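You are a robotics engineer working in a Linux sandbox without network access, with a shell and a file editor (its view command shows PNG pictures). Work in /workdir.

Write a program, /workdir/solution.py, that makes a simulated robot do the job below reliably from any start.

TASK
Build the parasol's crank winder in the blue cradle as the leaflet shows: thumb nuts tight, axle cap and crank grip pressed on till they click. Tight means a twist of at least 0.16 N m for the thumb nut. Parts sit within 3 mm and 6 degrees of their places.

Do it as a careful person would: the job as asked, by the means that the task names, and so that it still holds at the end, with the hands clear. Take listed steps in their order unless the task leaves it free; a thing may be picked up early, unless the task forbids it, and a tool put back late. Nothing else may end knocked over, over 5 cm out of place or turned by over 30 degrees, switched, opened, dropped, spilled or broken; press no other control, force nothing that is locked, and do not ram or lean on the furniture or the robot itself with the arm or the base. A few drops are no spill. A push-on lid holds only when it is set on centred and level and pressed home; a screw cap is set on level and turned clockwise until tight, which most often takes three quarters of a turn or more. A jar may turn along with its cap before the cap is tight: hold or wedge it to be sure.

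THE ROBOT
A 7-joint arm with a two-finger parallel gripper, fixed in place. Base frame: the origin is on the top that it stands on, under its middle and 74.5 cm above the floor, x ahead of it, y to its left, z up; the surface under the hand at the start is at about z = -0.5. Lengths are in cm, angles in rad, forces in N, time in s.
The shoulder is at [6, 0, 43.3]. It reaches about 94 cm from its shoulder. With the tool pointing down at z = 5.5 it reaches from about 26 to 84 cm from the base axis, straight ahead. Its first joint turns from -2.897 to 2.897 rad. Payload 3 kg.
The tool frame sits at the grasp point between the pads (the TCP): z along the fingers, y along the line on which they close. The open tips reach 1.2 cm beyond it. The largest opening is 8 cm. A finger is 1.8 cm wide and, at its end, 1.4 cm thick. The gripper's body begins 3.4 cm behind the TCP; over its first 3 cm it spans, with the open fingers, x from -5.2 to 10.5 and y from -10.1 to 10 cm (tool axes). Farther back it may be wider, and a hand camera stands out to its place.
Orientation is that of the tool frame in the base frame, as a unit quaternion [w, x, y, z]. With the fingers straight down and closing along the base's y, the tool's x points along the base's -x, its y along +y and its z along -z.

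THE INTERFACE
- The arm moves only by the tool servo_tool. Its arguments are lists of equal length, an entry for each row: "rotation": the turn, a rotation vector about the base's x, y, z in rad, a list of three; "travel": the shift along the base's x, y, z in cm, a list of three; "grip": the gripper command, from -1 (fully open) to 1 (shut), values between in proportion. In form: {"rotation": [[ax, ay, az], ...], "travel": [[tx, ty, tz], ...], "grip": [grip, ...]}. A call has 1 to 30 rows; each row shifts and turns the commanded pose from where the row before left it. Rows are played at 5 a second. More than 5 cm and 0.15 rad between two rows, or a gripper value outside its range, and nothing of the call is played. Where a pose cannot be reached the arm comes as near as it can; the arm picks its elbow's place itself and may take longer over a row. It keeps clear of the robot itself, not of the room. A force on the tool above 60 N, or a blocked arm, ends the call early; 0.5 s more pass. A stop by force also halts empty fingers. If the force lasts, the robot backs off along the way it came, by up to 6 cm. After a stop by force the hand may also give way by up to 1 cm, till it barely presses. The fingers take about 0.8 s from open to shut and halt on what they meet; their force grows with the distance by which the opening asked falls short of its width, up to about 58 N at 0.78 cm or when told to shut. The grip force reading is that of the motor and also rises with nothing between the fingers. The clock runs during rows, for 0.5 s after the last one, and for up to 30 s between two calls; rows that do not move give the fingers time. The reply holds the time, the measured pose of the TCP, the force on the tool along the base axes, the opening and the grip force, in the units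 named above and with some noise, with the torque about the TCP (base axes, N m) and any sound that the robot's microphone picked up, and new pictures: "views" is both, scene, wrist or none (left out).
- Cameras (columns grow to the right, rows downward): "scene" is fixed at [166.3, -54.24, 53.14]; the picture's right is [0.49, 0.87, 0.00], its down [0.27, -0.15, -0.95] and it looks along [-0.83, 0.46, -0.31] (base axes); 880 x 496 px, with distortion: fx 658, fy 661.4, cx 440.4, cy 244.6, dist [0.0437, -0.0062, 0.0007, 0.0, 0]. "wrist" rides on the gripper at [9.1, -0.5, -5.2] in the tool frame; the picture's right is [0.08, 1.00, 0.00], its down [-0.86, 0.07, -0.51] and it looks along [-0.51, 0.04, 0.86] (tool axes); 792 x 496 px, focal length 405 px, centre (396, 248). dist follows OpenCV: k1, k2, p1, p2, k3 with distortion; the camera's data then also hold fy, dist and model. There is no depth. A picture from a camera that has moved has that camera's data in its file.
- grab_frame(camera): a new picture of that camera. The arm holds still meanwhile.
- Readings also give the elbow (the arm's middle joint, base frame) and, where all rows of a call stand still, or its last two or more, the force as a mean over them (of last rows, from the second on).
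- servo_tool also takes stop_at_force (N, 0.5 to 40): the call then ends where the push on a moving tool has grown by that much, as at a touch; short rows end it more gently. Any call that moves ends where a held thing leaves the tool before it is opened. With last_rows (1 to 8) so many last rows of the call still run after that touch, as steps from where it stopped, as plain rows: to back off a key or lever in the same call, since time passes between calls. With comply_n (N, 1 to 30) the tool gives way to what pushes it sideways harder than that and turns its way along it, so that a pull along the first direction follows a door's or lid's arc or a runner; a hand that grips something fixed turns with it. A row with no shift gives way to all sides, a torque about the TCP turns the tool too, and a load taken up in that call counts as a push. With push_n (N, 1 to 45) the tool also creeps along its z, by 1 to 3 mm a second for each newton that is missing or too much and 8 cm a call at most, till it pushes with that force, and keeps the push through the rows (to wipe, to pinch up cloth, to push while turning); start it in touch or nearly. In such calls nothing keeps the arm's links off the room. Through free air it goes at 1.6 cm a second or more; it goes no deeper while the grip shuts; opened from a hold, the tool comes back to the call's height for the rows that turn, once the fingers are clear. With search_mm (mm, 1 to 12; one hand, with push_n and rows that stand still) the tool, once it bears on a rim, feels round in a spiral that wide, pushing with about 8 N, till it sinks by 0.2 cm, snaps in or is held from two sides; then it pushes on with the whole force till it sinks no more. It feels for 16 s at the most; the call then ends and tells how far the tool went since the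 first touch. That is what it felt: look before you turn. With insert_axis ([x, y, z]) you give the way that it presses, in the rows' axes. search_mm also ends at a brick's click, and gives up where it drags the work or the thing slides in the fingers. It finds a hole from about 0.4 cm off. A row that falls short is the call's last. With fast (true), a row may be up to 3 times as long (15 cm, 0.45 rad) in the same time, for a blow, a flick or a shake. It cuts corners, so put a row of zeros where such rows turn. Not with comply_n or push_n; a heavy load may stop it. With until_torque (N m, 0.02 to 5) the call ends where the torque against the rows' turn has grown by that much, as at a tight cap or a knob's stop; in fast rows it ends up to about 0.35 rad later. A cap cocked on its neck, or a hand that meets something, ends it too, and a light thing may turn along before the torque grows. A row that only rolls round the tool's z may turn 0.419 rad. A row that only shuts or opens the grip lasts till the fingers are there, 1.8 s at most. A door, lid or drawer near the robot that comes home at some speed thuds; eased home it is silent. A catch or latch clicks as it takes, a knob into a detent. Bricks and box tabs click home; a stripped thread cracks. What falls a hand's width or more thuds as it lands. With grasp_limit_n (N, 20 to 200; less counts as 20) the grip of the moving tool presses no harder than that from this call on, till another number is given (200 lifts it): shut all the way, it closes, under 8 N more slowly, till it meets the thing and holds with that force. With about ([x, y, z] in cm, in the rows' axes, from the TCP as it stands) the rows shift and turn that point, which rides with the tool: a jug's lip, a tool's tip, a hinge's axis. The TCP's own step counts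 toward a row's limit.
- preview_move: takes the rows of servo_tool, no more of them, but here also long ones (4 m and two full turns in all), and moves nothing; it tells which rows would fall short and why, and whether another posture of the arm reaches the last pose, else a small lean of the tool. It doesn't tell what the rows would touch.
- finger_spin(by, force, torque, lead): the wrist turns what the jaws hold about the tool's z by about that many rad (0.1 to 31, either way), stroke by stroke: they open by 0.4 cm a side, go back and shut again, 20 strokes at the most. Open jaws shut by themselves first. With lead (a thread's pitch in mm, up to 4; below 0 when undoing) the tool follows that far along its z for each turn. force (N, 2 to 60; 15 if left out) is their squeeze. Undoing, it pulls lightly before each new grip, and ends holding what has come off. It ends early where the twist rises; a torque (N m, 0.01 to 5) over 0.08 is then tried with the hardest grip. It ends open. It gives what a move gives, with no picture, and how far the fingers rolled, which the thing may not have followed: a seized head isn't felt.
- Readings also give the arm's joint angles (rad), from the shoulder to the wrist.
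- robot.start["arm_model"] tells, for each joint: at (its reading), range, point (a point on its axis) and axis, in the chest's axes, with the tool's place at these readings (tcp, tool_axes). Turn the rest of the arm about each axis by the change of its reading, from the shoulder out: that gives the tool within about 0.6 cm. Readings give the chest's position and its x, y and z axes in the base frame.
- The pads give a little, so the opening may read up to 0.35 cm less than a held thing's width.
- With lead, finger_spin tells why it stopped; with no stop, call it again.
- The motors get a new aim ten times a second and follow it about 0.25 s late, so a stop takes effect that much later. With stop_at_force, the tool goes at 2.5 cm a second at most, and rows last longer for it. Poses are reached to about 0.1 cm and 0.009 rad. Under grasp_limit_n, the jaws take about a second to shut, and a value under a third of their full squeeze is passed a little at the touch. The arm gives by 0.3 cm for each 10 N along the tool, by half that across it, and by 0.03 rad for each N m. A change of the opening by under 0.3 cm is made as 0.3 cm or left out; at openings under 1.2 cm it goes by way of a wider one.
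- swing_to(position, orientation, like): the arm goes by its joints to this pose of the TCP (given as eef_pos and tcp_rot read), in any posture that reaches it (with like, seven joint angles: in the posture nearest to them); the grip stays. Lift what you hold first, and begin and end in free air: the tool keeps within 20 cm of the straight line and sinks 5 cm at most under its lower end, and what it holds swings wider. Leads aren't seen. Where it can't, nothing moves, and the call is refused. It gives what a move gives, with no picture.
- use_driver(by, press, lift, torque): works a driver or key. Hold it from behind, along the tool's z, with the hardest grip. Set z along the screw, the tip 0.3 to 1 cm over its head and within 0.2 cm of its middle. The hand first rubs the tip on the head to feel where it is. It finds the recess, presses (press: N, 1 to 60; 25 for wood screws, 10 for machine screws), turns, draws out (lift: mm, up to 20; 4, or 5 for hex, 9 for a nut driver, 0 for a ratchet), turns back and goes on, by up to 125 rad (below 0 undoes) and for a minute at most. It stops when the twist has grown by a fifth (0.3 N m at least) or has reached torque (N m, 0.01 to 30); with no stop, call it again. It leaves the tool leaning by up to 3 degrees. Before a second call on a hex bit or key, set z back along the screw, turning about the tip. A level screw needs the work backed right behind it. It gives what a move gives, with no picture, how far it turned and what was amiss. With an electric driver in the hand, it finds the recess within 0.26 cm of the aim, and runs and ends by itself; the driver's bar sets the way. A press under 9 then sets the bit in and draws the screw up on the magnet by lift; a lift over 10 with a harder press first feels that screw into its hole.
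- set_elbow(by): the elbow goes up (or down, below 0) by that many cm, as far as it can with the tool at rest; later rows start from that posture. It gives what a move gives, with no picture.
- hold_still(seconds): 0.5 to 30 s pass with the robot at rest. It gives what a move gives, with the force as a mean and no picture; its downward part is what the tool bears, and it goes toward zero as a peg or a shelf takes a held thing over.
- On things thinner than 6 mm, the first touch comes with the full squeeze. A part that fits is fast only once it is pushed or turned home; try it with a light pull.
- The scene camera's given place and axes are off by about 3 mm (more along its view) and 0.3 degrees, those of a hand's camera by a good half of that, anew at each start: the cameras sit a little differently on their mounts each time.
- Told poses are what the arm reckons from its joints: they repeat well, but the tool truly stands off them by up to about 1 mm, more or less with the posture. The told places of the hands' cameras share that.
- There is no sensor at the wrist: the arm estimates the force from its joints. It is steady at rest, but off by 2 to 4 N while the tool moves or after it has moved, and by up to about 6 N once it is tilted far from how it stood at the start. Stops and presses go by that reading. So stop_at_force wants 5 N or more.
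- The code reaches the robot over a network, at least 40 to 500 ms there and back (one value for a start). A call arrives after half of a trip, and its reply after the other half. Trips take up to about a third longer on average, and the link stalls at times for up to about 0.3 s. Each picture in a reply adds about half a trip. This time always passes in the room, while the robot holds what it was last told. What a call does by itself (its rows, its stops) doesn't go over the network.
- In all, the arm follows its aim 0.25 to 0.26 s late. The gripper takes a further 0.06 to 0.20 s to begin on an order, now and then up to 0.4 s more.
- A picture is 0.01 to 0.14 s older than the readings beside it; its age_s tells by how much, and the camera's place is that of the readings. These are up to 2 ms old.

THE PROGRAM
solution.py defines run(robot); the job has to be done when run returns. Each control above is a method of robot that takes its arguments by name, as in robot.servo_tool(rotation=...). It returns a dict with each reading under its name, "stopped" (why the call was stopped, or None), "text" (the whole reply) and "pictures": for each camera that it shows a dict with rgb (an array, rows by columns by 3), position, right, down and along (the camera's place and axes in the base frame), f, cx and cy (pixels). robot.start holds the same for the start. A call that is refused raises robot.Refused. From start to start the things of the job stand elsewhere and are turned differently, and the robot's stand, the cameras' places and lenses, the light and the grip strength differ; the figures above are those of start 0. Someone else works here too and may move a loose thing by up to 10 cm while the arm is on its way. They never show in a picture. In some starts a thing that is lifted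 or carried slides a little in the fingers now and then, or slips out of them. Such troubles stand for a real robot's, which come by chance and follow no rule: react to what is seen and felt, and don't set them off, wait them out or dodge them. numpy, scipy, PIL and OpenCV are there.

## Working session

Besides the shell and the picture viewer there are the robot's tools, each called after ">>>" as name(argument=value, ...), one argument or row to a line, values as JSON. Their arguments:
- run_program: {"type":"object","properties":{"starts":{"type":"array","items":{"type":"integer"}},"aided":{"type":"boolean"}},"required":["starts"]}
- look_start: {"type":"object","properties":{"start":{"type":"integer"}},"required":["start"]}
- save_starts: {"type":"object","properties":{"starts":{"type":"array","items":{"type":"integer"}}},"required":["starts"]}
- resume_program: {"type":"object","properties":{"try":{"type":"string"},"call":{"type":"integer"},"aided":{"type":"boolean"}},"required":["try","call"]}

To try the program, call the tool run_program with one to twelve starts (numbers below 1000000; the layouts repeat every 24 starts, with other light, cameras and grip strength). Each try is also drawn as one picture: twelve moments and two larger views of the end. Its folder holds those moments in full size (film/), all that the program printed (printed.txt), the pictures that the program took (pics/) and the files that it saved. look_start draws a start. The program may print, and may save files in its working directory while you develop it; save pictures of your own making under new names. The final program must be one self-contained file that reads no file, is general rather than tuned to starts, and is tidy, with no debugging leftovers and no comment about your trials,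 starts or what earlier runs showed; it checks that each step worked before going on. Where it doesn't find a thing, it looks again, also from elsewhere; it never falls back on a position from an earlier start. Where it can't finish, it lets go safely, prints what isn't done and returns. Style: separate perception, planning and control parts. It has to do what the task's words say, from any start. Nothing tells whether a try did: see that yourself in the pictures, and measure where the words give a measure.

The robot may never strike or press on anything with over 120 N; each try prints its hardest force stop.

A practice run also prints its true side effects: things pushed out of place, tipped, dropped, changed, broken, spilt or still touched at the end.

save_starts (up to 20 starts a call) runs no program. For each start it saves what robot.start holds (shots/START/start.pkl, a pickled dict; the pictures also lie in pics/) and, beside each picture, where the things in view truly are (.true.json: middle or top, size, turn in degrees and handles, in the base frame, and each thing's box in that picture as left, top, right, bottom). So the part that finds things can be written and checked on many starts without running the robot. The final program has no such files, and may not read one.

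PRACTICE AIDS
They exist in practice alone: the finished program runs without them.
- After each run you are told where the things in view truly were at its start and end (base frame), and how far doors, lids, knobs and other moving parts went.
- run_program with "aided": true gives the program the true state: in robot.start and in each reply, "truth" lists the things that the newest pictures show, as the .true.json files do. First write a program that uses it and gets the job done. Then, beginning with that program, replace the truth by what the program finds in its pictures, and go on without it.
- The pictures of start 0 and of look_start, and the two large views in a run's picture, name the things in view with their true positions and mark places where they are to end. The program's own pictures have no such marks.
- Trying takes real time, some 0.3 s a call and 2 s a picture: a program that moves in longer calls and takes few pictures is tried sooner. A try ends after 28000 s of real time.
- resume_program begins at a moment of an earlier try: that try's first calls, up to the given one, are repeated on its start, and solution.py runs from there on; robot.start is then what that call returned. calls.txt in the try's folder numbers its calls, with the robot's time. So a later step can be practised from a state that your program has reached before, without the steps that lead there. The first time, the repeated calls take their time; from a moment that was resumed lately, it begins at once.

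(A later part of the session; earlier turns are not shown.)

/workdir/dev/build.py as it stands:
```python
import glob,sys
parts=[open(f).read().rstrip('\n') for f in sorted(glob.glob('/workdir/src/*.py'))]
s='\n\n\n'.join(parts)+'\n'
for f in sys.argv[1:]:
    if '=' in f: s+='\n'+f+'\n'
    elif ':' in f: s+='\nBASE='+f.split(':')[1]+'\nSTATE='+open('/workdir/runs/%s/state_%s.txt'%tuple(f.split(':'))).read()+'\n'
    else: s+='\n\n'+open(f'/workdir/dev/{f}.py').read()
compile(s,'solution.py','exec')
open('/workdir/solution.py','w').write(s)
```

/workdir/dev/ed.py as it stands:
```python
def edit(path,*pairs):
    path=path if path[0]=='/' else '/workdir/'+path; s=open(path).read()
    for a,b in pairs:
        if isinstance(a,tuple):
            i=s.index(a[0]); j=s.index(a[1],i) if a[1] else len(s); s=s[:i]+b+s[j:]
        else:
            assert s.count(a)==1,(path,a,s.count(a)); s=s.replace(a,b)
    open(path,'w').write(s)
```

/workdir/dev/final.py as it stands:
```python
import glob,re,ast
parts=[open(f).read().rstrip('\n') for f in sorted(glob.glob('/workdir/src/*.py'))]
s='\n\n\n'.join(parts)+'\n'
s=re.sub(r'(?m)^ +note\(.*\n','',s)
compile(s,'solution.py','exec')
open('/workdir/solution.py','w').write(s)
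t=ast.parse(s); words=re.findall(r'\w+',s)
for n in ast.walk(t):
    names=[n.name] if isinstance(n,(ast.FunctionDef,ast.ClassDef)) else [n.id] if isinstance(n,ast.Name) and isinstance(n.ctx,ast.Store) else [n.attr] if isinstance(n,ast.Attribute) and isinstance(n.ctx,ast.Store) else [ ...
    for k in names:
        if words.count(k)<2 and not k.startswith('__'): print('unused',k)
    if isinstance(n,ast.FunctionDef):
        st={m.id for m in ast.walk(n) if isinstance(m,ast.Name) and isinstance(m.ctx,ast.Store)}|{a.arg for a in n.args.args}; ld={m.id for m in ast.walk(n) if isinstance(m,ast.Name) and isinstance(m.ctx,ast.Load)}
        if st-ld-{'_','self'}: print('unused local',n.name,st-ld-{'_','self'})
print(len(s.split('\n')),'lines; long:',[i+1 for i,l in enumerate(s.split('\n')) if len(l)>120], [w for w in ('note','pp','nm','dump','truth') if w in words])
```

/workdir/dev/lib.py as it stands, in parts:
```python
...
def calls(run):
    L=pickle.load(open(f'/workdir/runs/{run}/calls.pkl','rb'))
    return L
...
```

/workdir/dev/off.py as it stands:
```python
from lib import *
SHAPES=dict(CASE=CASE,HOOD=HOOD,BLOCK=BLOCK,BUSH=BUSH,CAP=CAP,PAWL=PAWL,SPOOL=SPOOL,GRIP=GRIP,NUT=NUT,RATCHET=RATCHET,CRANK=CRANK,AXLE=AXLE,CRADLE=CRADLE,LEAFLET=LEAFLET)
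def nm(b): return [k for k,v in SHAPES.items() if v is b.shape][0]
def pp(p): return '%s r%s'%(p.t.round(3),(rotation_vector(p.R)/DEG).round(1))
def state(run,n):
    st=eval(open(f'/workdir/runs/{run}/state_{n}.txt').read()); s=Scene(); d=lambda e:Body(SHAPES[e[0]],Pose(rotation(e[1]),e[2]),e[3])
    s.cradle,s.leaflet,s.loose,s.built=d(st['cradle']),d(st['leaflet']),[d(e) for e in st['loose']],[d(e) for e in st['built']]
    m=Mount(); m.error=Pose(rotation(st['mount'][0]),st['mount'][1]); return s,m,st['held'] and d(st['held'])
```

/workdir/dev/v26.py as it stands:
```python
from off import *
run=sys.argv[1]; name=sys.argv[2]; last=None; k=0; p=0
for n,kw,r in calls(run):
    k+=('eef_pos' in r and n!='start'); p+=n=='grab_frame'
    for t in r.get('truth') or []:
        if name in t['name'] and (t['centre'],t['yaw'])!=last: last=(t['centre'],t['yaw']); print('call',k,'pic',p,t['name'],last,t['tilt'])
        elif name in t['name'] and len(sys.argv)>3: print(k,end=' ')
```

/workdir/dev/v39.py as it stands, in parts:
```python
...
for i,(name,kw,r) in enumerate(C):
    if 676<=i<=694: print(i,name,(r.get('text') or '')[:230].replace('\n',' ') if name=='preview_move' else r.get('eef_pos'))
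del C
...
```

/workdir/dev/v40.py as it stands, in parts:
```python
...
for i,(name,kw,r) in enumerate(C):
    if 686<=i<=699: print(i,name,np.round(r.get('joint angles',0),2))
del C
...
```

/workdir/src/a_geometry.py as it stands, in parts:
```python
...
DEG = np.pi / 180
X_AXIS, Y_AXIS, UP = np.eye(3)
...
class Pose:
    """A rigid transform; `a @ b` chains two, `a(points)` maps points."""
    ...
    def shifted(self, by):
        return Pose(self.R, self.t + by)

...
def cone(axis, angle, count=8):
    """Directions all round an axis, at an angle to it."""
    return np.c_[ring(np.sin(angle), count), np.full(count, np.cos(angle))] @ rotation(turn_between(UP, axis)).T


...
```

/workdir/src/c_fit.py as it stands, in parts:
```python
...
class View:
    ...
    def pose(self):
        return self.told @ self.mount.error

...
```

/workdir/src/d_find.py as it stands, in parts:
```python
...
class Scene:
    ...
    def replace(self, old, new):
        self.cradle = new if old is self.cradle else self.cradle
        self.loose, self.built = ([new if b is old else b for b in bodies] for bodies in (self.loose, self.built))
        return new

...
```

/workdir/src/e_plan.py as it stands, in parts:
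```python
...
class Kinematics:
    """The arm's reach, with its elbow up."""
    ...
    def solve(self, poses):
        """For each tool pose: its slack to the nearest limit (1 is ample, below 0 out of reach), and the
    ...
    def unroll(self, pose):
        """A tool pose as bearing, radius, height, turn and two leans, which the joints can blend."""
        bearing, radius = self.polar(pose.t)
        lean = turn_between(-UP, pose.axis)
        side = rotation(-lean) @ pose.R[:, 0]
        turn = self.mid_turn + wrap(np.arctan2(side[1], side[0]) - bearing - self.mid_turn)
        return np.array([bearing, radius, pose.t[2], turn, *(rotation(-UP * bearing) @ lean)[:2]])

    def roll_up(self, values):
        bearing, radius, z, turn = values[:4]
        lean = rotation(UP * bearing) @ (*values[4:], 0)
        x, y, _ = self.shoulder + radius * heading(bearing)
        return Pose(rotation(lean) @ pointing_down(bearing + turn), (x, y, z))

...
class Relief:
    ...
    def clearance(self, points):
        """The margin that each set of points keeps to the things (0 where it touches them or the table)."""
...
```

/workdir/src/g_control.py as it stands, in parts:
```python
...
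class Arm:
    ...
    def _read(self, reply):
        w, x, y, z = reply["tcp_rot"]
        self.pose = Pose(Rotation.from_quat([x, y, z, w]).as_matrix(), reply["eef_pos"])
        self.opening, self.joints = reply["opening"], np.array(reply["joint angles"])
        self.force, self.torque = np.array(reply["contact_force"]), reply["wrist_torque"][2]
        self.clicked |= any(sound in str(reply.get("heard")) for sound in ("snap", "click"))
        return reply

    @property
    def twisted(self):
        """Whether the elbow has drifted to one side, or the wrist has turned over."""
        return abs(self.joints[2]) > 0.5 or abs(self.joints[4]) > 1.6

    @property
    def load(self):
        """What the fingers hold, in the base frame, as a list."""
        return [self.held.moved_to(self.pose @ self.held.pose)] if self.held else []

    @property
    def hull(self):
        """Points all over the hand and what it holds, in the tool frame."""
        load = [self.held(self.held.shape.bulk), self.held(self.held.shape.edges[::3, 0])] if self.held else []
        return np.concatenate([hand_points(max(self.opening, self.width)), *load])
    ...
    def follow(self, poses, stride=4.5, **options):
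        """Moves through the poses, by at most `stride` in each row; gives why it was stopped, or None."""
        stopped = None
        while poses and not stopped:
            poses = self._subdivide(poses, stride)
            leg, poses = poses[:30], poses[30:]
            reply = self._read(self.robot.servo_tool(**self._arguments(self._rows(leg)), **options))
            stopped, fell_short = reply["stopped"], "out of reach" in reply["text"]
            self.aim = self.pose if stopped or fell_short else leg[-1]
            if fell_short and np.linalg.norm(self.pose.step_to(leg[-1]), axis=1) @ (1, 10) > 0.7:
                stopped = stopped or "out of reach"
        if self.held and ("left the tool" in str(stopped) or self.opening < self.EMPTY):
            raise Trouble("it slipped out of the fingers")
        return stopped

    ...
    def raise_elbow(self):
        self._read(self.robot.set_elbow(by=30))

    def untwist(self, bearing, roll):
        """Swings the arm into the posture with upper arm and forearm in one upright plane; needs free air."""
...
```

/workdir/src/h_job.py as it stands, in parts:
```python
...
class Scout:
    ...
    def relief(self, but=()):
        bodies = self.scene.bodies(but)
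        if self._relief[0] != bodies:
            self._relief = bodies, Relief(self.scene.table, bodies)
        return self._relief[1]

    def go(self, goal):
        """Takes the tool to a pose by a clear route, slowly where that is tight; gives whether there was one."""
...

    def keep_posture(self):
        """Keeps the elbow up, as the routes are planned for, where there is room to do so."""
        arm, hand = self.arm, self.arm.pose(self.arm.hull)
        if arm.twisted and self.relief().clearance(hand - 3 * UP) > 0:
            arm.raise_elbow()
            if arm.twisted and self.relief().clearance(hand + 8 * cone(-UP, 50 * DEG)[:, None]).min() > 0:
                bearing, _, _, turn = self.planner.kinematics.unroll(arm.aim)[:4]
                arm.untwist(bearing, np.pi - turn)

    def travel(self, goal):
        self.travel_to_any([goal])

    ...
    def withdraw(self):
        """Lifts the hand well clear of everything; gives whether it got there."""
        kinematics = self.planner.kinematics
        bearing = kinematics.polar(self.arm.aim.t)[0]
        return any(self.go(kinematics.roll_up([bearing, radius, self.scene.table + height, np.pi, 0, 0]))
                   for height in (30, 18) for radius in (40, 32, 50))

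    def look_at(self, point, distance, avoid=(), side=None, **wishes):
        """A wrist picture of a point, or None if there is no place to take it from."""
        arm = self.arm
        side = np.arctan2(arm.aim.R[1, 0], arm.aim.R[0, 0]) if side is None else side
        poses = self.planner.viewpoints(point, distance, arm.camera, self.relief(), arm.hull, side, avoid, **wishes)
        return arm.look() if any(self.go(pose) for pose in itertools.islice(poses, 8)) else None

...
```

```bash
cd /workdir && dev/brief 49
```

```text
## 049_start181
[23 p20] search Search CRANK None
[42 p32] search Search CRANK None
 clearing of the cradle S 104: [51 p35] closed 1.00 want 1.81 [-.01 .01 -.04] r[-.1 .2 .1]
clearing of the cradle: the fingers did not get a proper hold
 clearing of the cradle S 123: [55 p37] measure .34 .40 moved [.28 -.23 .19] tilt 90.21 low .08
[55 p37] aside tilt 7
clearing of the cradle: a move ended early (out of reach)
 case S 148: [79 p42] held .35 1333 [.01 -.01 -.01] r[.2 -.1 .1]
 first thumb nut S 401: [256 p84] tighten .06 .52
 crank arm S 556: [334 p100] measure .44 .52 moved [-1.82 -.46 -2.67] tilt 90.03 low .06
 crank arm S 579: [350 p103] measure .50 .58 moved [.32 -.04 -.14] tilt .20 low .05
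[356 p104] closed .00 want 2.69 [-. -.02 .01] r[-.1 .1 -.1]
crank arm: the fingers did not get a proper hold
 crank arm S 601: [360 p106] measure .19 .22 moved [-2.95 -3.43 -.02] tilt .07 low .03
[360 p106] forget CRANK
crank arm: it is not where it was seen
 crank arm S 607: [365 p109] search Search CRANK .48 [61.49 4.07 -.02] r[.1 . -103.]
 crank grip S 745: [479 p133] host CRANK .61 339 [-.03 .09 .06] r[2.2 -.3 .6]
 crank's turn S 796: The winder is built.
  call 422 heard: snap;  call 475 heard: snap;
## 049_start277
[21 p20] search Search CRANK None
[39 p32] search Search CRANK None
 clearing of the cradle S 101: [48 p35] closed .92 want 1.83 [.05 .02 -.05] r[-.1 -.1 .]
clearing of the cradle: the fingers did not get a proper hold
 clearing of the cradle S 120: [52 p37] measure .46 .54 moved [-.5 -.5 .53] tilt 93.53 low .06
[52 p37] aside tilt 28
clearing of the cradle: a move ended early (out of reach)
 case S 146: [75 p42] held .41 1363 [-.04 -.01 -.04] r[-. .3 -.]
 spool S 262: [142 p59] forget SPOOL
spool: something has moved
 spool S 273: [145 p62] search Search SPOOL .66 [4.33 41.32 -.06] r[-. -. 35.]
 crank grip S 692: [409 p124] measure .58 .58 moved [-.26 .04 .] tilt 83.35 low .02
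 crank's turn S 737: The winder is built.
  call 391 heard: snap;  call 433 heard: snap;
## 049_start279
[27 p22] search Search RATCHET .38 [58.39 14.12 -.26] r[-.1 -. 46.3]
 pawl S 280: [160 p57] measure .64 .64 moved [-.36 -.12 -.05] tilt .07 low .03
 first thumb nut S 348: [247 p71] tighten .12 .16
 second thumb nut S 484: [295 p80] twirled .76 12
 axle cap S 652: axle cap: a move ended early (out of reach)
 axle cap S 672: [425 p106] host CRANK .53 608 [.02 -.08 .12] r[-.2 2.6 -.4]
 crank grip S 717: [452 p112] check .49 .49 [.04 -.18 .07] r[. . .] free .61 [-.08 -.22 .15] r[.2 2.2 5.1]
 crank's turn S 759: [452 p112] swing 2.64
[462 p114] host CRANK .66 316 [-.08 .03 .04] r[-.7 1.1 -6.]
 crank's turn S 774: [462 p114] swing -3.33
[472 p116] host CRANK .67 318 [.02 -. .01] r[.2 -.3 3.4]
 crank's turn S 789: The winder is built.
  call 418 heard: snap;  call 447 heard: snap;
## 049_start299
 hood S 334: [192 p67] forget HOOD
hood: something has moved
 hood S 348: [195 p70] search Search HOOD .73 [61.12 -54.56 -.3] r[-.1 . 73.9]
 second thumb nut S 458: [303 p86] tighten .63 .18
 crank's turn S 715: The winder is built.
  call 387 heard: snap;  call 436 heard: snap;
## 049_start302
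 first thumb nut S 359: [231 p72] twirled .76 12
 crank grip S 641: [399 p106] measure .74 .74 moved [.09 1.41 -.06] tilt 83.44 low .01
[418 p110] host CRANK .66 377 [-.08 .06 .1] r[2.3 .6 .9]
 crank's turn S 680: The winder is built.
  call 378 heard: snap;  call 414 heard: snap;
## 049_start314
 case S 66: [41 p24] held .57 1366 [-.03 .03 .68] r[. .8 -.1]
 spool S 189: [115 p43] held .71 460 [-.34 .02 1.13] r[.3 .1 .4]
 hood S 316: hood: it slipped out of the fingers
 hood S 335: [194 p67] search Search HOOD .62 [28.89 -72.28 4.29] r[30. 177.3 .6]
[196 p69] aside tilt 35
 hood S 368: [212 p72] aside tilt 0
 hood S 392: [226 p75] aside tilt 0
 hood S 420: [242 p78] aside tilt 42
 hood S 441: [257 p81] measure .74 .74 moved [-.6 1.01 -1.87] tilt .38 low -.01
 first thumb nut S 479: [278 p88] forget NUT
first thumb nut: something has moved
 first thumb nut S 490: [285 p91] search Search NUT .65 [23.09 -16.51 -.6] r[-. -. .7]
 first thumb nut S 526: first thumb nut: a move ended early (out of reach)
 first thumb nut S 569: [335 p98] tighten .14 .19
 second thumb nut S 670: [360 p104] lowered [-.01 -. .98] drop .00 False | [361 p104] searched [-.11 .09 .6]
[362 p104] pushed [-.03 .11 .57] False
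 crank's turn S 886: [488 p130] swing 2.33
The winder is built.
  call 190 heard: thud;  call 452 heard: snap;  call 484 heard: snap;
```

```bash
cd /workdir/dev && cat > v44.py <<'E'
from off import *
import glob,os
for d in sorted(glob.glob('/workdir/runs/%03d*'%int(sys.argv[1]))):
    C=calls(os.path.basename(d)); K=Kinematics(C[0][2]); prev=C[0][2]
    for i,(n,kw,r) in enumerate(C):
        if n=='servo_tool' and 'out of reach' in r['text']:
            t=r['text']; j=t.index('out of reach'); tr=np.array(kw['travel'])
            q=r['tcp_rot']; T=Pose(Rotation.from_quat([*q[1:],q[0]]).as_matrix(),r['eef_pos']); u=K.unroll(T)
            print(os.path.basename(d),i,len(tr),'prev',C[i-1][0],'miss',(np.array(prev['eef_pos'])+tr.sum(0)-r['eef_pos']).round(1),'u',u.round(2),'slack',K.solve([T])[0].round(2),'\n   q0',np.round(prev['joint angles'],2),'q',np.round(r['joint angles'],2),'\n   ',t[max(0,j-60):j+200].replace('\n',' '))
        if 'eef_pos' in r: prev=r
E
python3 v44.py 49
```

```text
049_start181 141 30 prev servo_tool miss [-0.5  1.  -0.3] u [ 0.07 70.22  7.73  1.56  0.8   0.32] slack [-0.06] 
   q0 [-0.26  0.73  0.22  2.4  -1.4   0.02  0.03] q [-0.26  1.62  0.54  0.44  0.15  1.61  1.34] 
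    38, 0.442, 0.147, 1.614, 1.342] elbow: [37.19, -4.01, 34.7] out of reach, approached as far as the arm can: row 29 (row 29: the arm is stretched; short by 0.4 cm and 0.035 rad) joints allow a turn about the tool's z of: [0.698, -5.061] chest position: [0.01, 0
049_start277 140 12 prev servo_tool miss [-7.1  7.1  0.1] u [ 0.01 65.32  4.49  2.18  0.82  0.49] slack [-0.04] 
   q0 [-0.18  1.4   0.04  0.86  0.59  1.59  0.35] q [-0.21  1.66  0.06  0.39  0.6   1.79  0.66] 
    .059, 0.391, 0.6, 1.794, 0.665] elbow: [36.11, -6.0, 32.21] out of reach, approached as far as the arm can: row 3 (row 3: the arm is stretched; short by 0.9 cm and 0.105 rad) joints allow a turn about the tool's z of: [1.396, -4.363] chest position: [-0.0, 0.0
049_start279 672 20 prev servo_tool miss [ 6.6  7.3 -6.2] u [ 1.83 33.32  8.52  1.31 -0.1   0.04] slack [-0.28] 
   q0 [ 1.87  0.47 -0.06  2.79  0.36 -0.08  1.  ] q [ 2.14  0.44 -0.23  2.8  -0.02 -0.04  1.94] 
    .23, 2.8, -0.024, -0.038, 1.944] elbow: [-3.6, 18.6, 68.41] out of reach, approached as far as the arm can: row 7 (row 7: the arm would meet the robot's body; short by 0.4 cm and 0.035 rad) joints allow a turn about the tool's z of: [0.0, -6.283] chest positio
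049_start314 526 3 prev servo_tool miss [ 0.3 -0.5  1.7] u [-0.86 38.81  1.56  5.83  0.11  0.21] slack [1.] 
   q0 [-0.88  1.03 -0.08  1.78 -2.84 -0.57  0.11] q [-0.88  1.01 -0.08  1.81 -2.84 -0.57  0.1 ] 
    2, 1.806, -2.84, -0.569, 0.101] elbow: [25.2, -24.51, 53.2] out of reach, approached as far as the arm can: row 2 (row 2: joint 5, 6 at its end (1 is at the shoulder); short by 1.0 cm and 0.017 rad) joints allow a turn about the tool's z of: [2.094, -3.665] ch
049_start314 569 25 prev servo_tool miss [-4.3  5.1 13.6] u [-0.86 38.71  3.73  5.83  0.1   0.2 ] slack [1.] 
   q0 [-0.88  0.97 -0.09  1.83 -2.84 -0.58  0.1 ] q [-0.87  0.94 -0.1   1.86 -2.84 -0.57  0.1 ] 
    1.861, -2.838, -0.571, 0.101] elbow: [25.01, -23.69, 55.31] out of reach, approached as far as the arm can: row 1 (row 1: joint 5, 6 at its end (1 is at the shoulder); short by 0.8 cm and 0.017 rad) joints allow a turn about the tool's z of: [2.094, -3.665] ch
```

```bash
cd /workdir/dev && grep -n "crank arm S" -A7 ../runs/049_start181/log.txt | cut -c1-170 | head -24; python3 v26.py 049_start181 "crank arm" | head -32
```

```text
140:[332 p98] ===== crank arm STATE 556
141-[334 p100] measure 0.44 0.52 moved [-1.82 -0.46 -2.67] tilt 90.03 low 0.06
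142-[334 p100] aside [5.51 0.63 2.68] r[ 97.3 107.9 -36.4] tilt 49.00 [65.24 12.47  0.27] r[  8.9  -7.1 -99.7]
143-[339 p101] closed 0.62 want 0.77 [-0.02  0.01 -0.05] r[ 0.  -0.1 -0. ]
144-[343 p101] down [-0.04 -0.01  0.03]
145:[345 p101] ===== crank arm STATE 579
146-[350 p103] measure 0.50 0.58 moved [ 0.32 -0.04 -0.14] tilt 0.20 low 0.05
147-[350 p103] direct [-0.    0.    1.37] r[180.  -0.  -0.] tilt 0.20 [43.11 21.9   8.22] r[0.  0.  6.3]
148-[356 p104] closed 0.00 want 2.69 [-0.   -0.02  0.01] r[-0.1  0.1 -0.1]
149-crank arm: the fingers did not get a proper hold
150:[358 p104] ===== crank arm STATE 601
151-[360 p106] measure 0.19 0.22 moved [-2.95 -3.43 -0.02] tilt 0.07 low 0.03
152-[360 p106] forget CRANK
153-crank arm: it is not where it was seen
154:[360 p106] ===== crank arm STATE 607
155-[365 p109] search Search CRANK 0.48 [61.49  4.07 -0.02] r[   0.1    0.  -103. ]
156-[369 p111] measure 0.52 0.62 moved [-0.01  0.01 -0.03] tilt 0.10 low -0.01
157-[369 p111] direct [0.   0.   1.37] r[-180.    0.    0.] tilt 0.10 [43.11 21.9   8.22] r[0.  0.  6.3]
158-[375 p112] closed 2.73 want 2.69 [-0.02  0.02  0.06] r[-0.2  0.1  0. ]
159-[376 p113] held 0.62 647 [ 0.07  0.04 -0.03] r[ 0.2  0.3 -0.4]
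160-[376 p113]   host HOOD 0.70 425 [ 0.08 -0.04  0.02] r[ 0. -0. -0.]
161-[382 p113] lowered [0.03 0.03 0.05] drop 0.00 False
call 0 pic 0 crank arm ([47.7, 14.1, 0.8], 55.0) 131
call 51 pic 35 crank arm ([47.9, 14.0, 1.5], 58.0) 89
call 52 pic 35 crank arm ([47.9, 13.9, 1.3], 58.0) 93
call 60 pic 38 crank arm ([47.6, 14.3, 1.4], 65.0) 91
call 61 pic 38 crank arm ([47.6, 14.3, 4.1], 66.0) 91
call 62 pic 38 crank arm ([74.2, 2.1, 4.6], -107.0) 69
call 63 pic 38 crank arm ([74.2, 2.2, 4.6], -106.0) 69
call 64 pic 38 crank arm ([69.4, 9.4, 4.2], 25.0) 65
call 65 pic 38 crank arm ([66.4, 10.7, 4.4], 38.0) 67
call 66 pic 38 crank arm ([66.4, 10.7, 3.3], 39.0) 68
call 67 pic 38 crank arm ([64.9, 9.6, 0.9], 28.0) 90
call 339 pic 101 crank arm ([64.9, 9.6, 1.0], 28.0) 90
call 340 pic 101 crank arm ([64.9, 9.6, 2.6], 28.0) 90
call 341 pic 101 crank arm ([71.6, 13.3, 3.9], -151.0) 25
call 342 pic 101 crank arm ([64.5, 9.9, 2.9], -100.0) 11
call 343 pic 101 crank arm ([64.5, 9.9, 1.6], -101.0) 11
call 344 pic 101 crank arm ([64.8, 9.9, 1.3], -99.0) 0
call 351 pic 103 crank arm ([60.8, 1.6, 1.3], -103.0) 0
call 376 pic 112 crank arm ([45.6, 22.2, 13.4], 7.0) 0
call 377 pic 113 crank arm ([45.6, 22.2, 11.9], 6.0) 0
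call 379 pic 113 crank arm ([45.6, 22.2, 11.8], 6.0) 1
call 380 pic 113 crank arm ([45.7, 22.3, 12.0], 7.0) 0
call 381 pic 113 crank arm ([45.7, 22.3, 11.9], 6.0) 0
call 382 pic 113 crank arm ([45.7, 22.2, 9.6], 6.0) 0
call 383 pic 113 crank arm ([45.7, 22.2, 9.5], 6.0) 3
call 409 pic 122 crank arm ([45.8, 22.2, 9.5], 6.0) 3
call 422 pic 122 crank arm ([45.8, 22.3, 9.5], 6.0) 3
call 423 pic 122 crank arm ([45.7, 22.2, 9.5], 6.0) 2
call 461 pic 131 crank arm ([45.8, 22.3, 9.5], 7.0) 3
call 473 pic 131 crank arm ([45.9, 22.3, 9.5], 7.0) 3
call 475 pic 131 crank arm ([45.9, 22.3, 9.5], 8.0) 3
call 476 pic 131 crank arm ([45.8, 22.3, 9.5], 8.0) 3
```

```bash
cd /workdir/dev && cat > v45.py <<'E'
from off import *
C=calls(sys.argv[1]); a,b=map(int,sys.argv[2:4]); K=Kinematics(C[0][2]); last=None
for i,(n,kw,r) in enumerate(C):
    if a<=i<=b:
        if n=='preview_move':
            t=r['text'][:150].replace('\n',' ')
            if t[:60]!=last: print(i,len(kw['travel']),t)
            last=t[:60]
        elif 'eef_pos' in r:
            q=r['tcp_rot']; T=Pose(Rotation.from_quat([*q[1:],q[0]]).as_matrix(),r['eef_pos']); print(i,n[:5],len(kw.get('travel',[])),K.unroll(T).round(2),np.round(r['joint angles'],2)); last=None
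E
python3 v45.py 049_start314 512 580
```

```text
512 23 every row is in reach
514 servo 28 [-0.78 24.41  3.5   5.9   0.09  0.23] [-0.54  0.82 -0.48  2.51 -1.86 -0.42 -1.07]
516 servo 5 [-0.77 23.92  1.41  5.87  0.1   0.22] [-0.68  0.84 -0.36  2.53 -1.73 -0.32 -1.22]
517 servo 1 [-0.77 23.88  1.3   5.87  0.1   0.22] [-0.69  0.84 -0.36  2.53 -1.73 -0.32 -1.23]
518 servo 1 [-0.77 23.88  1.2   5.87  0.1   0.22] [-0.7   0.84 -0.35  2.53 -1.72 -0.31 -1.24]
519 servo 2 [-0.77 23.75  0.79  5.87  0.1   0.22] [-0.73  0.84 -0.32  2.54 -1.69 -0.29 -1.28]
520 servo 1 [-0.77 23.76  0.8   5.87  0.1   0.22] [-0.73  0.84 -0.32  2.54 -1.69 -0.29 -1.28]
521 14 every row is in reach
522 servo 3 [-0.77 23.8   2.05  5.87  0.1   0.22] [-0.65  0.83 -0.39  2.54 -1.76 -0.34 -1.19]
523 servo 13 [-0.86 38.68  1.99  5.84  0.11  0.21] [-0.88  1.   -0.08  1.82 -2.86 -0.57  0.12]
524 servo 9 [-0.86 38.75  0.8   5.84  0.11  0.22] [-0.88  1.03 -0.08  1.78 -2.85 -0.57  0.11]
525 servo 1 [-0.86 38.86  0.8   5.84  0.1   0.21] [-0.88  1.03 -0.08  1.78 -2.84 -0.57  0.11]
526 servo 3 [-0.86 38.81  1.56  5.83  0.11  0.21] [-0.88  1.01 -0.08  1.81 -2.84 -0.57  0.1 ]
527 26 would fall short: row 3, 10, 14, 17, 20, 22, 24, 25 (row 3: joint 5, 6 at its end (1 is at the shoulder); short by 0.7 cm and 0.052 rad; another postu
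528 26 would fall short: row 18, 19, 20, 21, 22, 23, 24, 25 (row 18: joint 5, 6 at its end (1 is at the shoulder); short by 1.3 cm and 0.122 rad; another pos
529 27 would fall short: row 2, 6, 12, 16, 19, 22, 24, 26 (row 2: joint 5, 6 at its end (1 is at the shoulder); short by 1.1 cm and 0.017 rad; another postur
530 26 would fall short: row 2, 18, 19, 20, 21, 22, 23, 24, 25 (row 2: joint 5, 6 at its end (1 is at the shoulder); short by 1.1 cm and 0.017 rad; another p
531 29 would fall short: row 2, 4, 5, 13, 17, 20, 23, 25, 26, 27, 28 (row 2: joint 5, 6 at its end (1 is at the shoulder); short by 1.1 cm and 0.017 rad; ano
532 27 would fall short: row 2, 17, 19, 21, 22, 23, 24, 25, 26 (row 2: joint 5, 6 at its end (1 is at the shoulder); short by 1.1 cm and 0.017 rad; another p
533 15 would fall short: row 1, 2, 3, 4, 5, 6, 7, 8, 9, 10, 11, 12, 13, 14, 15 (row 1: joint 5, 6 at its end (1 is at the shoulder); short by 1.1 cm and 0.01
534 28 would fall short: row 2, 15, 17, 19, 21, 23, 25, 27 (row 2: joint 5, 6 at its end (1 is at the shoulder); short by 1.1 cm and 0.017 rad; another postu
535 16 would fall short: row 1, 2, 3, 4, 5, 6, 7, 8, 9, 10, 11, 12, 13, 14, 15, 16 (row 1: joint 5, 6 at its end (1 is at the shoulder); short by 1.1 cm and 
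536 15 would fall short: row 1, 3, 4, 5, 6, 7, 8, 9, 10, 11, 12, 13, 14, 15 (row 1: joint 5, 6 at its end (1 is at the shoulder); short by 1.1 cm and 0.017 r
537 26 would fall short: row 16, 19, 21, 22, 23, 24, 25 (row 16: joint 5, 6 at its end (1 is at the shoulder); short by 1.3 cm and 0.122 rad; another posture
538 26 would fall short: row 20, 21, 22, 23, 24, 25 (row 20: joint 5, 6, 7 at its end (1 is at the shoulder); short by 1.2 cm and 0.122 rad; another posture 
539 26 would fall short: row 2, 20, 21, 22, 23, 24, 25 (row 2: joint 5, 6 at its end (1 is at the shoulder); short by 1.1 cm and 0.017 rad; another posture o
540 27 would fall short: row 2, 17, 20, 22, 23, 24, 25, 26 (row 2: joint 5, 6 at its end (1 is at the shoulder); short by 1.1 cm and 0.017 rad; another postu
541 27 would fall short: row 2, 20, 21, 22, 23, 24, 25, 26 (row 2: joint 5, 6 at its end (1 is at the shoulder); short by 1.1 cm and 0.017 rad; another postu
543 29 would fall short: row 2, 4, 5, 23, 24, 25, 26, 27, 28 (row 2: joint 5, 6 at its end (1 is at the shoulder); short by 1.1 cm and 0.017 rad; another pos
544 15 would fall short: row 1, 2, 3, 4, 5, 6, 7, 8, 9, 10, 11, 12, 13, 14, 15 (row 1: joint 5, 6 at its end (1 is at the shoulder); short by 1.1 cm and 0.01
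545 28 would fall short: row 2, 18, 20, 22, 24, 25, 26, 27 (row 2: joint 5, 6 at its end (1 is at the shoulder); short by 1.1 cm and 0.017 rad; another postu
547 26 would fall short: row 3, 6, 9, 11, 13, 15, 17, 19, 21, 23, 25 (row 3: joint 5, 6 at its end (1 is at the shoulder); short by 1.4 cm and 0.122 rad; ano
548 26 would fall short: row 14, 15, 16, 17, 18, 19, 20, 21, 22, 23, 24, 25 (row 14: joint 5, 6 at its end (1 is at the shoulder); short by 0.8 cm and 0.07 r
549 27 would fall short: row 2, 4, 7, 10, 12, 14, 16, 18, 20, 22, 24, 26 (row 2: joint 5, 6 at its end (1 is at the shoulder); short by 1.1 cm and 0.017 rad;
550 26 would fall short: row 2, 14, 15, 16, 17, 18, 19, 20, 21, 22, 23, 24, 25 (row 2: joint 5, 6 at its end (1 is at the shoulder); short by 1.1 cm and 0.01
551 29 would fall short: row 2, 4, 5, 8, 11, 13, 15, 17, 19, 21, 23, 25, 27 (row 2: joint 5, 6 at its end (1 is at the shoulder); short by 1.1 cm and 0.017 r
552 27 would fall short: row 2, 14, 15, 16, 17, 18, 19, 20, 21, 22, 23, 24, 25, 26 (row 2: joint 5, 6 at its end (1 is at the shoulder); short by 1.1 cm and 
553 15 would fall short: row 1, 2, 3, 4, 5, 6, 7, 8, 9, 10, 11, 12, 13, 14, 15 (row 1: joint 5, 6 at its end (1 is at the shoulder); short by 1.1 cm and 0.01
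554 28 would fall short: row 2, 12, 13, 14, 15, 16, 17, 18, 19, 20, 21, 22, 23, 24, 25, 26, 27 (row 2: joint 5, 6 at its end (1 is at the shoulder); short by
555 16 would fall short: row 1, 2, 3, 4, 5, 6, 7, 8, 9, 10, 11, 12, 13, 14, 15, 16 (row 1: joint 5, 6 at its end (1 is at the shoulder); short by 1.1 cm and 
556 15 would fall short: row 1, 3, 4, 5, 6, 7, 8, 9, 10, 11, 12, 13, 14, 15 (row 1: joint 5, 6 at its end (1 is at the shoulder); short by 1.1 cm and 0.017 r
557 26 would fall short: row 22, 23, 24, 25 (row 22: joint 6, 7 at its end (1 is at the shoulder); short by 0.7 cm and 0.122 rad; another posture of the arm 
558 26 would fall short: row 23, 24, 25 (row 23: joint 6, 7 at its end (1 is at the shoulder); short by 0.5 cm and 0.07 rad; another posture of the arm reach
559 27 would fall short: row 2, 23, 25, 26 (row 2: joint 5, 6 at its end (1 is at the shoulder); short by 1.1 cm and 0.017 rad; another posture of the arm re
560 26 would fall short: row 2, 23, 24, 25 (row 2: joint 5, 6 at its end (1 is at the shoulder); short by 1.1 cm and 0.017 rad; another posture of the arm re
561 29 would fall short: row 2, 4, 5, 26, 27, 28 (row 2: joint 5, 6 at its end (1 is at the shoulder); short by 1.1 cm and 0.017 rad; another posture of the 
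562 27 would fall short: row 2, 24, 25, 26 (row 2: joint 5, 6 at its end (1 is at the shoulder); short by 1.1 cm and 0.017 rad; another posture of the arm re
563 15 would fall short: row 1, 2, 3, 4, 5, 6, 7, 8, 9, 10, 11, 12, 13, 14, 15 (row 1: joint 5, 6 at its end (1 is at the shoulder); short by 1.1 cm and 0.01
564 28 would fall short: row 2, 25, 26, 27 (row 2: joint 5, 6 at its end (1 is at the shoulder); short by 1.1 cm and 0.017 rad; another posture of the arm re
565 17 would fall short: row 1, 2, 3, 4, 5, 6, 7, 8, 9, 10, 11, 12, 13, 14, 15, 16, 17 (row 1: joint 5, 6 at its end (1 is at the shoulder); short by 1.1 cm 
566 16 would fall short: row 1, 3, 4, 5, 6, 7, 8, 9, 10, 11, 12, 13, 14, 15, 16 (row 1: joint 5, 6 at its end (1 is at the shoulder); short by 1.1 cm and 0.0
567 26 every row is in reach
568 servo 4 [-0.86 38.84  3.03  5.83  0.11  0.21] [-0.88  0.97 -0.09  1.83 -2.84 -0.58  0.1 ]
569 servo 25 [-0.86 38.71  3.73  5.83  0.1   0.2 ] [-0.87  0.94 -0.1   1.86 -2.84 -0.57  0.1 ]
570 23 would fall short: row 8, 11, 14, 16, 18, 20, 21, 22, 23 (row 8: joint 5, 6 at its end (1 is at the shoulder); short by 0.7 cm and 0.052 rad; another p
571 25 would fall short: row 9, 12, 15, 17, 19, 21, 22, 23, 24 (row 9: joint 5, 6 at its end (1 is at the shoulder); short by 0.7 cm and 0.052 rad; another p
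572 25 would fall short: row 17, 18, 19, 20, 21, 22, 23, 24 (row 17: joint 5, 6 at its end (1 is at the shoulder); short by 0.7 cm and 0.052 rad; another pos
573 26 would fall short: row 2, 9, 13, 16, 19, 21, 23, 24, 25 (row 2: joint 5, 6 at its end (1 is at the shoulder); short by 0.9 cm and 0.017 rad; another po
574 26 would fall short: row 2, 18, 19, 20, 21, 22, 23, 24, 25 (row 2: joint 5, 6 at its end (1 is at the shoulder); short by 0.9 cm and 0.017 rad; another p
575 27 would fall short: row 2, 5, 12, 16, 19, 22, 24, 25, 26 (row 2: joint 5, 6 at its end (1 is at the shoulder); short by 2.1 cm and 0.017 rad; another po
576 26 would fall short: row 2, 18, 19, 20, 21, 22, 23, 24, 25 (row 2: joint 5, 6 at its end (1 is at the shoulder); short by 2.1 cm and 0.017 rad; another p
577 29 would fall short: row 2, 4, 5, 15, 19, 22, 25, 26, 27, 28 (row 2: joint 5, 6 at its end (1 is at the shoulder); short by 2.1 cm and 0.017 rad; another
578 27 would fall short: row 2, 18, 20, 22, 23, 24, 25, 26 (row 2: joint 5, 6 at its end (1 is at the shoulder); short by 2.1 cm and 0.017 rad; another postu
579 15 would fall short: row 1, 2, 3, 4, 5, 6, 7, 8, 9, 10, 11, 12, 13, 14, 15 (row 1: joint 5, 6 at its end (1 is at the shoulder); short by 2.1 cm and 0.01
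580 25 would fall short: row 17, 19, 20, 21, 22, 23, 24 (row 17: joint 5, 6 at its end (1 is at the shoulder); short by 0.7 cm and 0.052 rad; another posture
```

```bash
cd /workdir/dev && python3 - <<'E'
from ed import edit
edit('src/g_control.py',
('''    @property
    def load(self):''','''    @property
    def cramped(self):
        """Whether the wrist has turned over so far that its joints leave it little freedom."""
        return abs(self.joints[4]) > 2.3

    @property
    def load(self):'''))
edit('src/h_job.py',
(("    def keep_posture(self):","    def travel(self"),'''    def in_free_air(self):
        return self.relief().clearance(self.arm.pose(self.arm.hull) + 8 * cone(-UP, 50 * DEG)[:, None]).min() > 0

    def keep_posture(self):
        """Keeps the elbow up, as the routes are planned for, where there is room to do so."""
        arm = self.arm
        if arm.twisted and self.relief().clearance(arm.pose(arm.hull) - 3 * UP) > 0:
            arm.raise_elbow()
            if arm.twisted and self.in_free_air():
                bearing, _, _, turn = self.planner.kinematics.unroll(arm.aim)[:4]
                arm.untwist(bearing, np.pi - turn)

    def creep_up(self):
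        """Raises the hand bit by bit, as far as the joints let it each time, till the posture can be mended."""
        arm = self.arm
        for _ in range(30):
            if self.in_free_air() or arm.pose.t[2] > self.scene.table + 25:
                break
            arm.follow([arm.pose.shifted(2 * UP)], stop_at_force=14)
        self.keep_posture()

'''),
(("        return any(self.go(kinematics.roll_up([bearing, radius, self.scene.table + height","    def look_at("),'''        rests = [kinematics.roll_up([bearing, radius, self.scene.table + height, np.pi, 0, 0])
                 for height in (30, 18) for radius in (40, 32, 50)]
        if not self.arm.cramped and any(map(self.go, rests)):
            return True
        self.creep_up()
        return any(map(self.go, rests))

'''))
E
cd .. && python3 dev/build.py 049_start314:526 "STEPS[8:]=[]" "Builder.straighten_crank=lambda s:True" dbg rec
```

```text
(no output)
```

>>> resume_program(
  try="049_start314",
  call=526,
  aided=true,
)

```text
start 314: the program ran to its end; ended at 1059 s after 64 calls; force stops 0; side effects: none; picture: runs/050_start314/film.png
truly, at the start (base frame, cm): green winder case middle [4.3, -31.2, 2.6], turned 19.0 degrees; brass bush middle [33.1, -42.8, 0.0], turned 83.0 degrees; hex axle middle [14.4, -64.9, 3.8], turned -177.0 degrees; cord spool middle [37.6, -29.1, 0.1], turned 128.0 degrees; ratchet wheel middle [29.6, -50.3, 0.0], turned 85.0 degrees; red pawl middle [6.1, -48.4, -0.2], turned -68.0 degrees; green hood middle [18.5, -80.4, 1.8], turned -111.0 degrees; brass bush middle [29.0, -61.2, 0.0], turned -109.0 degrees; crank arm middle [-2.9, -62.3, 0.7], turned -94.0 degrees; thumb nut middle [30.3, -55.2, 0.0], turned 102.0 degrees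; thumb nut middle [18.5, -24.3, 0.0], turned -132.0 degrees; red axle cap middle [6.2, -38.0, 0.1], turned 145.0 degrees; crank grip middle [27.6, -45.9, 0.4], turned -130.0 degrees; wooden axle block middle [14.4, -64.9, 0.6], turned -113.0 degrees
truly, at the end (base frame, cm): green winder case middle [18.1, -47.1, 3.4], turned -99.0 degrees; brass bush middle [33.1, -42.8, 0.0], turned 83.0 degrees; hex axle middle [18.2, -46.5, 4.9], turned 81.0 degrees; green hood middle [18.1, -47.1, 4.0], turned -99.0 degrees; crank arm middle [-2.9, -62.3, 0.7], turned -94.0 degrees; thumb nut middle [30.3, -55.2, 0.0], turned 102.0 degrees; thumb nut middle [19.0, -41.5, 6.2], turned 21.0 degrees; red axle cap middle [6.2, -38.0, 0.1], turned 145.0 degrees; crank grip middle [27.6, -45.9, 0.4], turned -130.0 degrees; wooden axle block middle [14.4, -64.9, 0.6], turned -113.0 degrees; leaflet middle [48.2, -56.9, 13.2], turned -97.0 degrees
[45 p7] ===== withdrawal STATE 588
real 187 cpu 4 pics 7 mem 297
```

```bash
cd /workdir/dev && python3 v45.py 050_start314 0 22 | cut -c1-140; cut -c1-150 ../runs/050_start314/log.txt | head -8
```

```text
0 start 0 [-0.86 38.79  1.57  5.83  0.11  0.21] [-0.88  1.01 -0.08  1.81 -2.84 -0.57  0.1 ]
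2 servo 1 [-0.86 38.69  3.48  5.83  0.11  0.2 ] [-0.88  0.95 -0.09  1.85 -2.84 -0.57  0.09]
3 servo 1 [-0.86 38.54  5.4   5.83  0.1   0.19] [-0.87  0.89 -0.1   1.9  -2.83 -0.57  0.1 ]
4 servo 1 [-0.86 38.37  7.28  5.83  0.11  0.18] [-0.86  0.83 -0.1   1.95 -2.83 -0.58  0.09]
5 servo 1 [-0.86 38.37  7.26  5.83  0.11  0.18] [-0.86  0.83 -0.1   1.95 -2.83 -0.58  0.09]
6 servo 1 [-0.86 38.23  8.34  5.83  0.1   0.17] [-0.85  0.79 -0.11  1.98 -2.83 -0.57  0.09]
7 set_e 0 [-0.86 38.23  8.32  5.83  0.1   0.17] [-0.85  0.79 -0.11  1.98 -2.83 -0.57  0.09]
8 swing 0 [-0.86 38.24  8.37  5.83  0.1   0.17] [-1.19  0.48  0.25  2.59 -0.13  0.26 -2.66]
9 23 every row is in reach
10 servo 23 [-0.86 39.84 29.29  3.14  0.   -0.  ] [-0.93 -0.21  0.08  2.71  0.03  0.64 -0.02]
11 8 every row is in reach
12 servo 8 [-0.86 39.49  6.51  3.06  0.   -0.01] [-0.87  0.56  0.    2.62 -0.04 -0.04  0.11]
14 11 every row is in reach
15 servo 11 [-0.88 38.69  6.47  1.77 -0.01  0.  ] [-0.77  0.56  0.02  2.61  0.59 -0.03  0.91]
17 5 every row is in reach
20 servo 5 [-0.86 38.68  3.22  2.36  0.   -0.  ] [-0.85  0.67  0.05  2.58  0.3  -0.11  0.53]
22 servo 5 [-0.86 38.64  1.11  2.34 -0.    0.  ] [-0.86  0.74  0.06  2.54  0.31 -0.15  0.54]
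[0 p1] ===== survey []
[0 p1] ===== clearing of the cradle STATE 527
[0 p1] ===== first thumb nut STATE 527
[10 p3] measure 0.70 0.70 moved [ 0.02 -0.05  0.02] tilt 0.06 low 0.06
[10 p3] direct [-0.    0.    1.41] r[-127.3 -127.3   -0. ] tilt 0.06 [ 18.96 -41.44   5.63] r[  0.    0.  -68.3]
[15 p4] closed 2.08 want 2.22 [ 0.01 -0.03  0.06] r[-0.1 -0.1  0.1]
[16 p5] held 0.67 238 [-0.02 -0.03  0.02] r[-0.1  0.6 -0.1]
[16 p5]   host CASE 0.54 370 [-0.02 -0.05  0.01] r[ 0.  -0.   0.1]
```

```bash
cd /workdir && python3 dev/final.py; python3 dev/build.py dbg rec; df -h /workdir | tail -1
```

```text
unused local ignored {'shape'}
2249 lines; long: [] []
/dev/vda        252G  9.2G   72G  12% /
```

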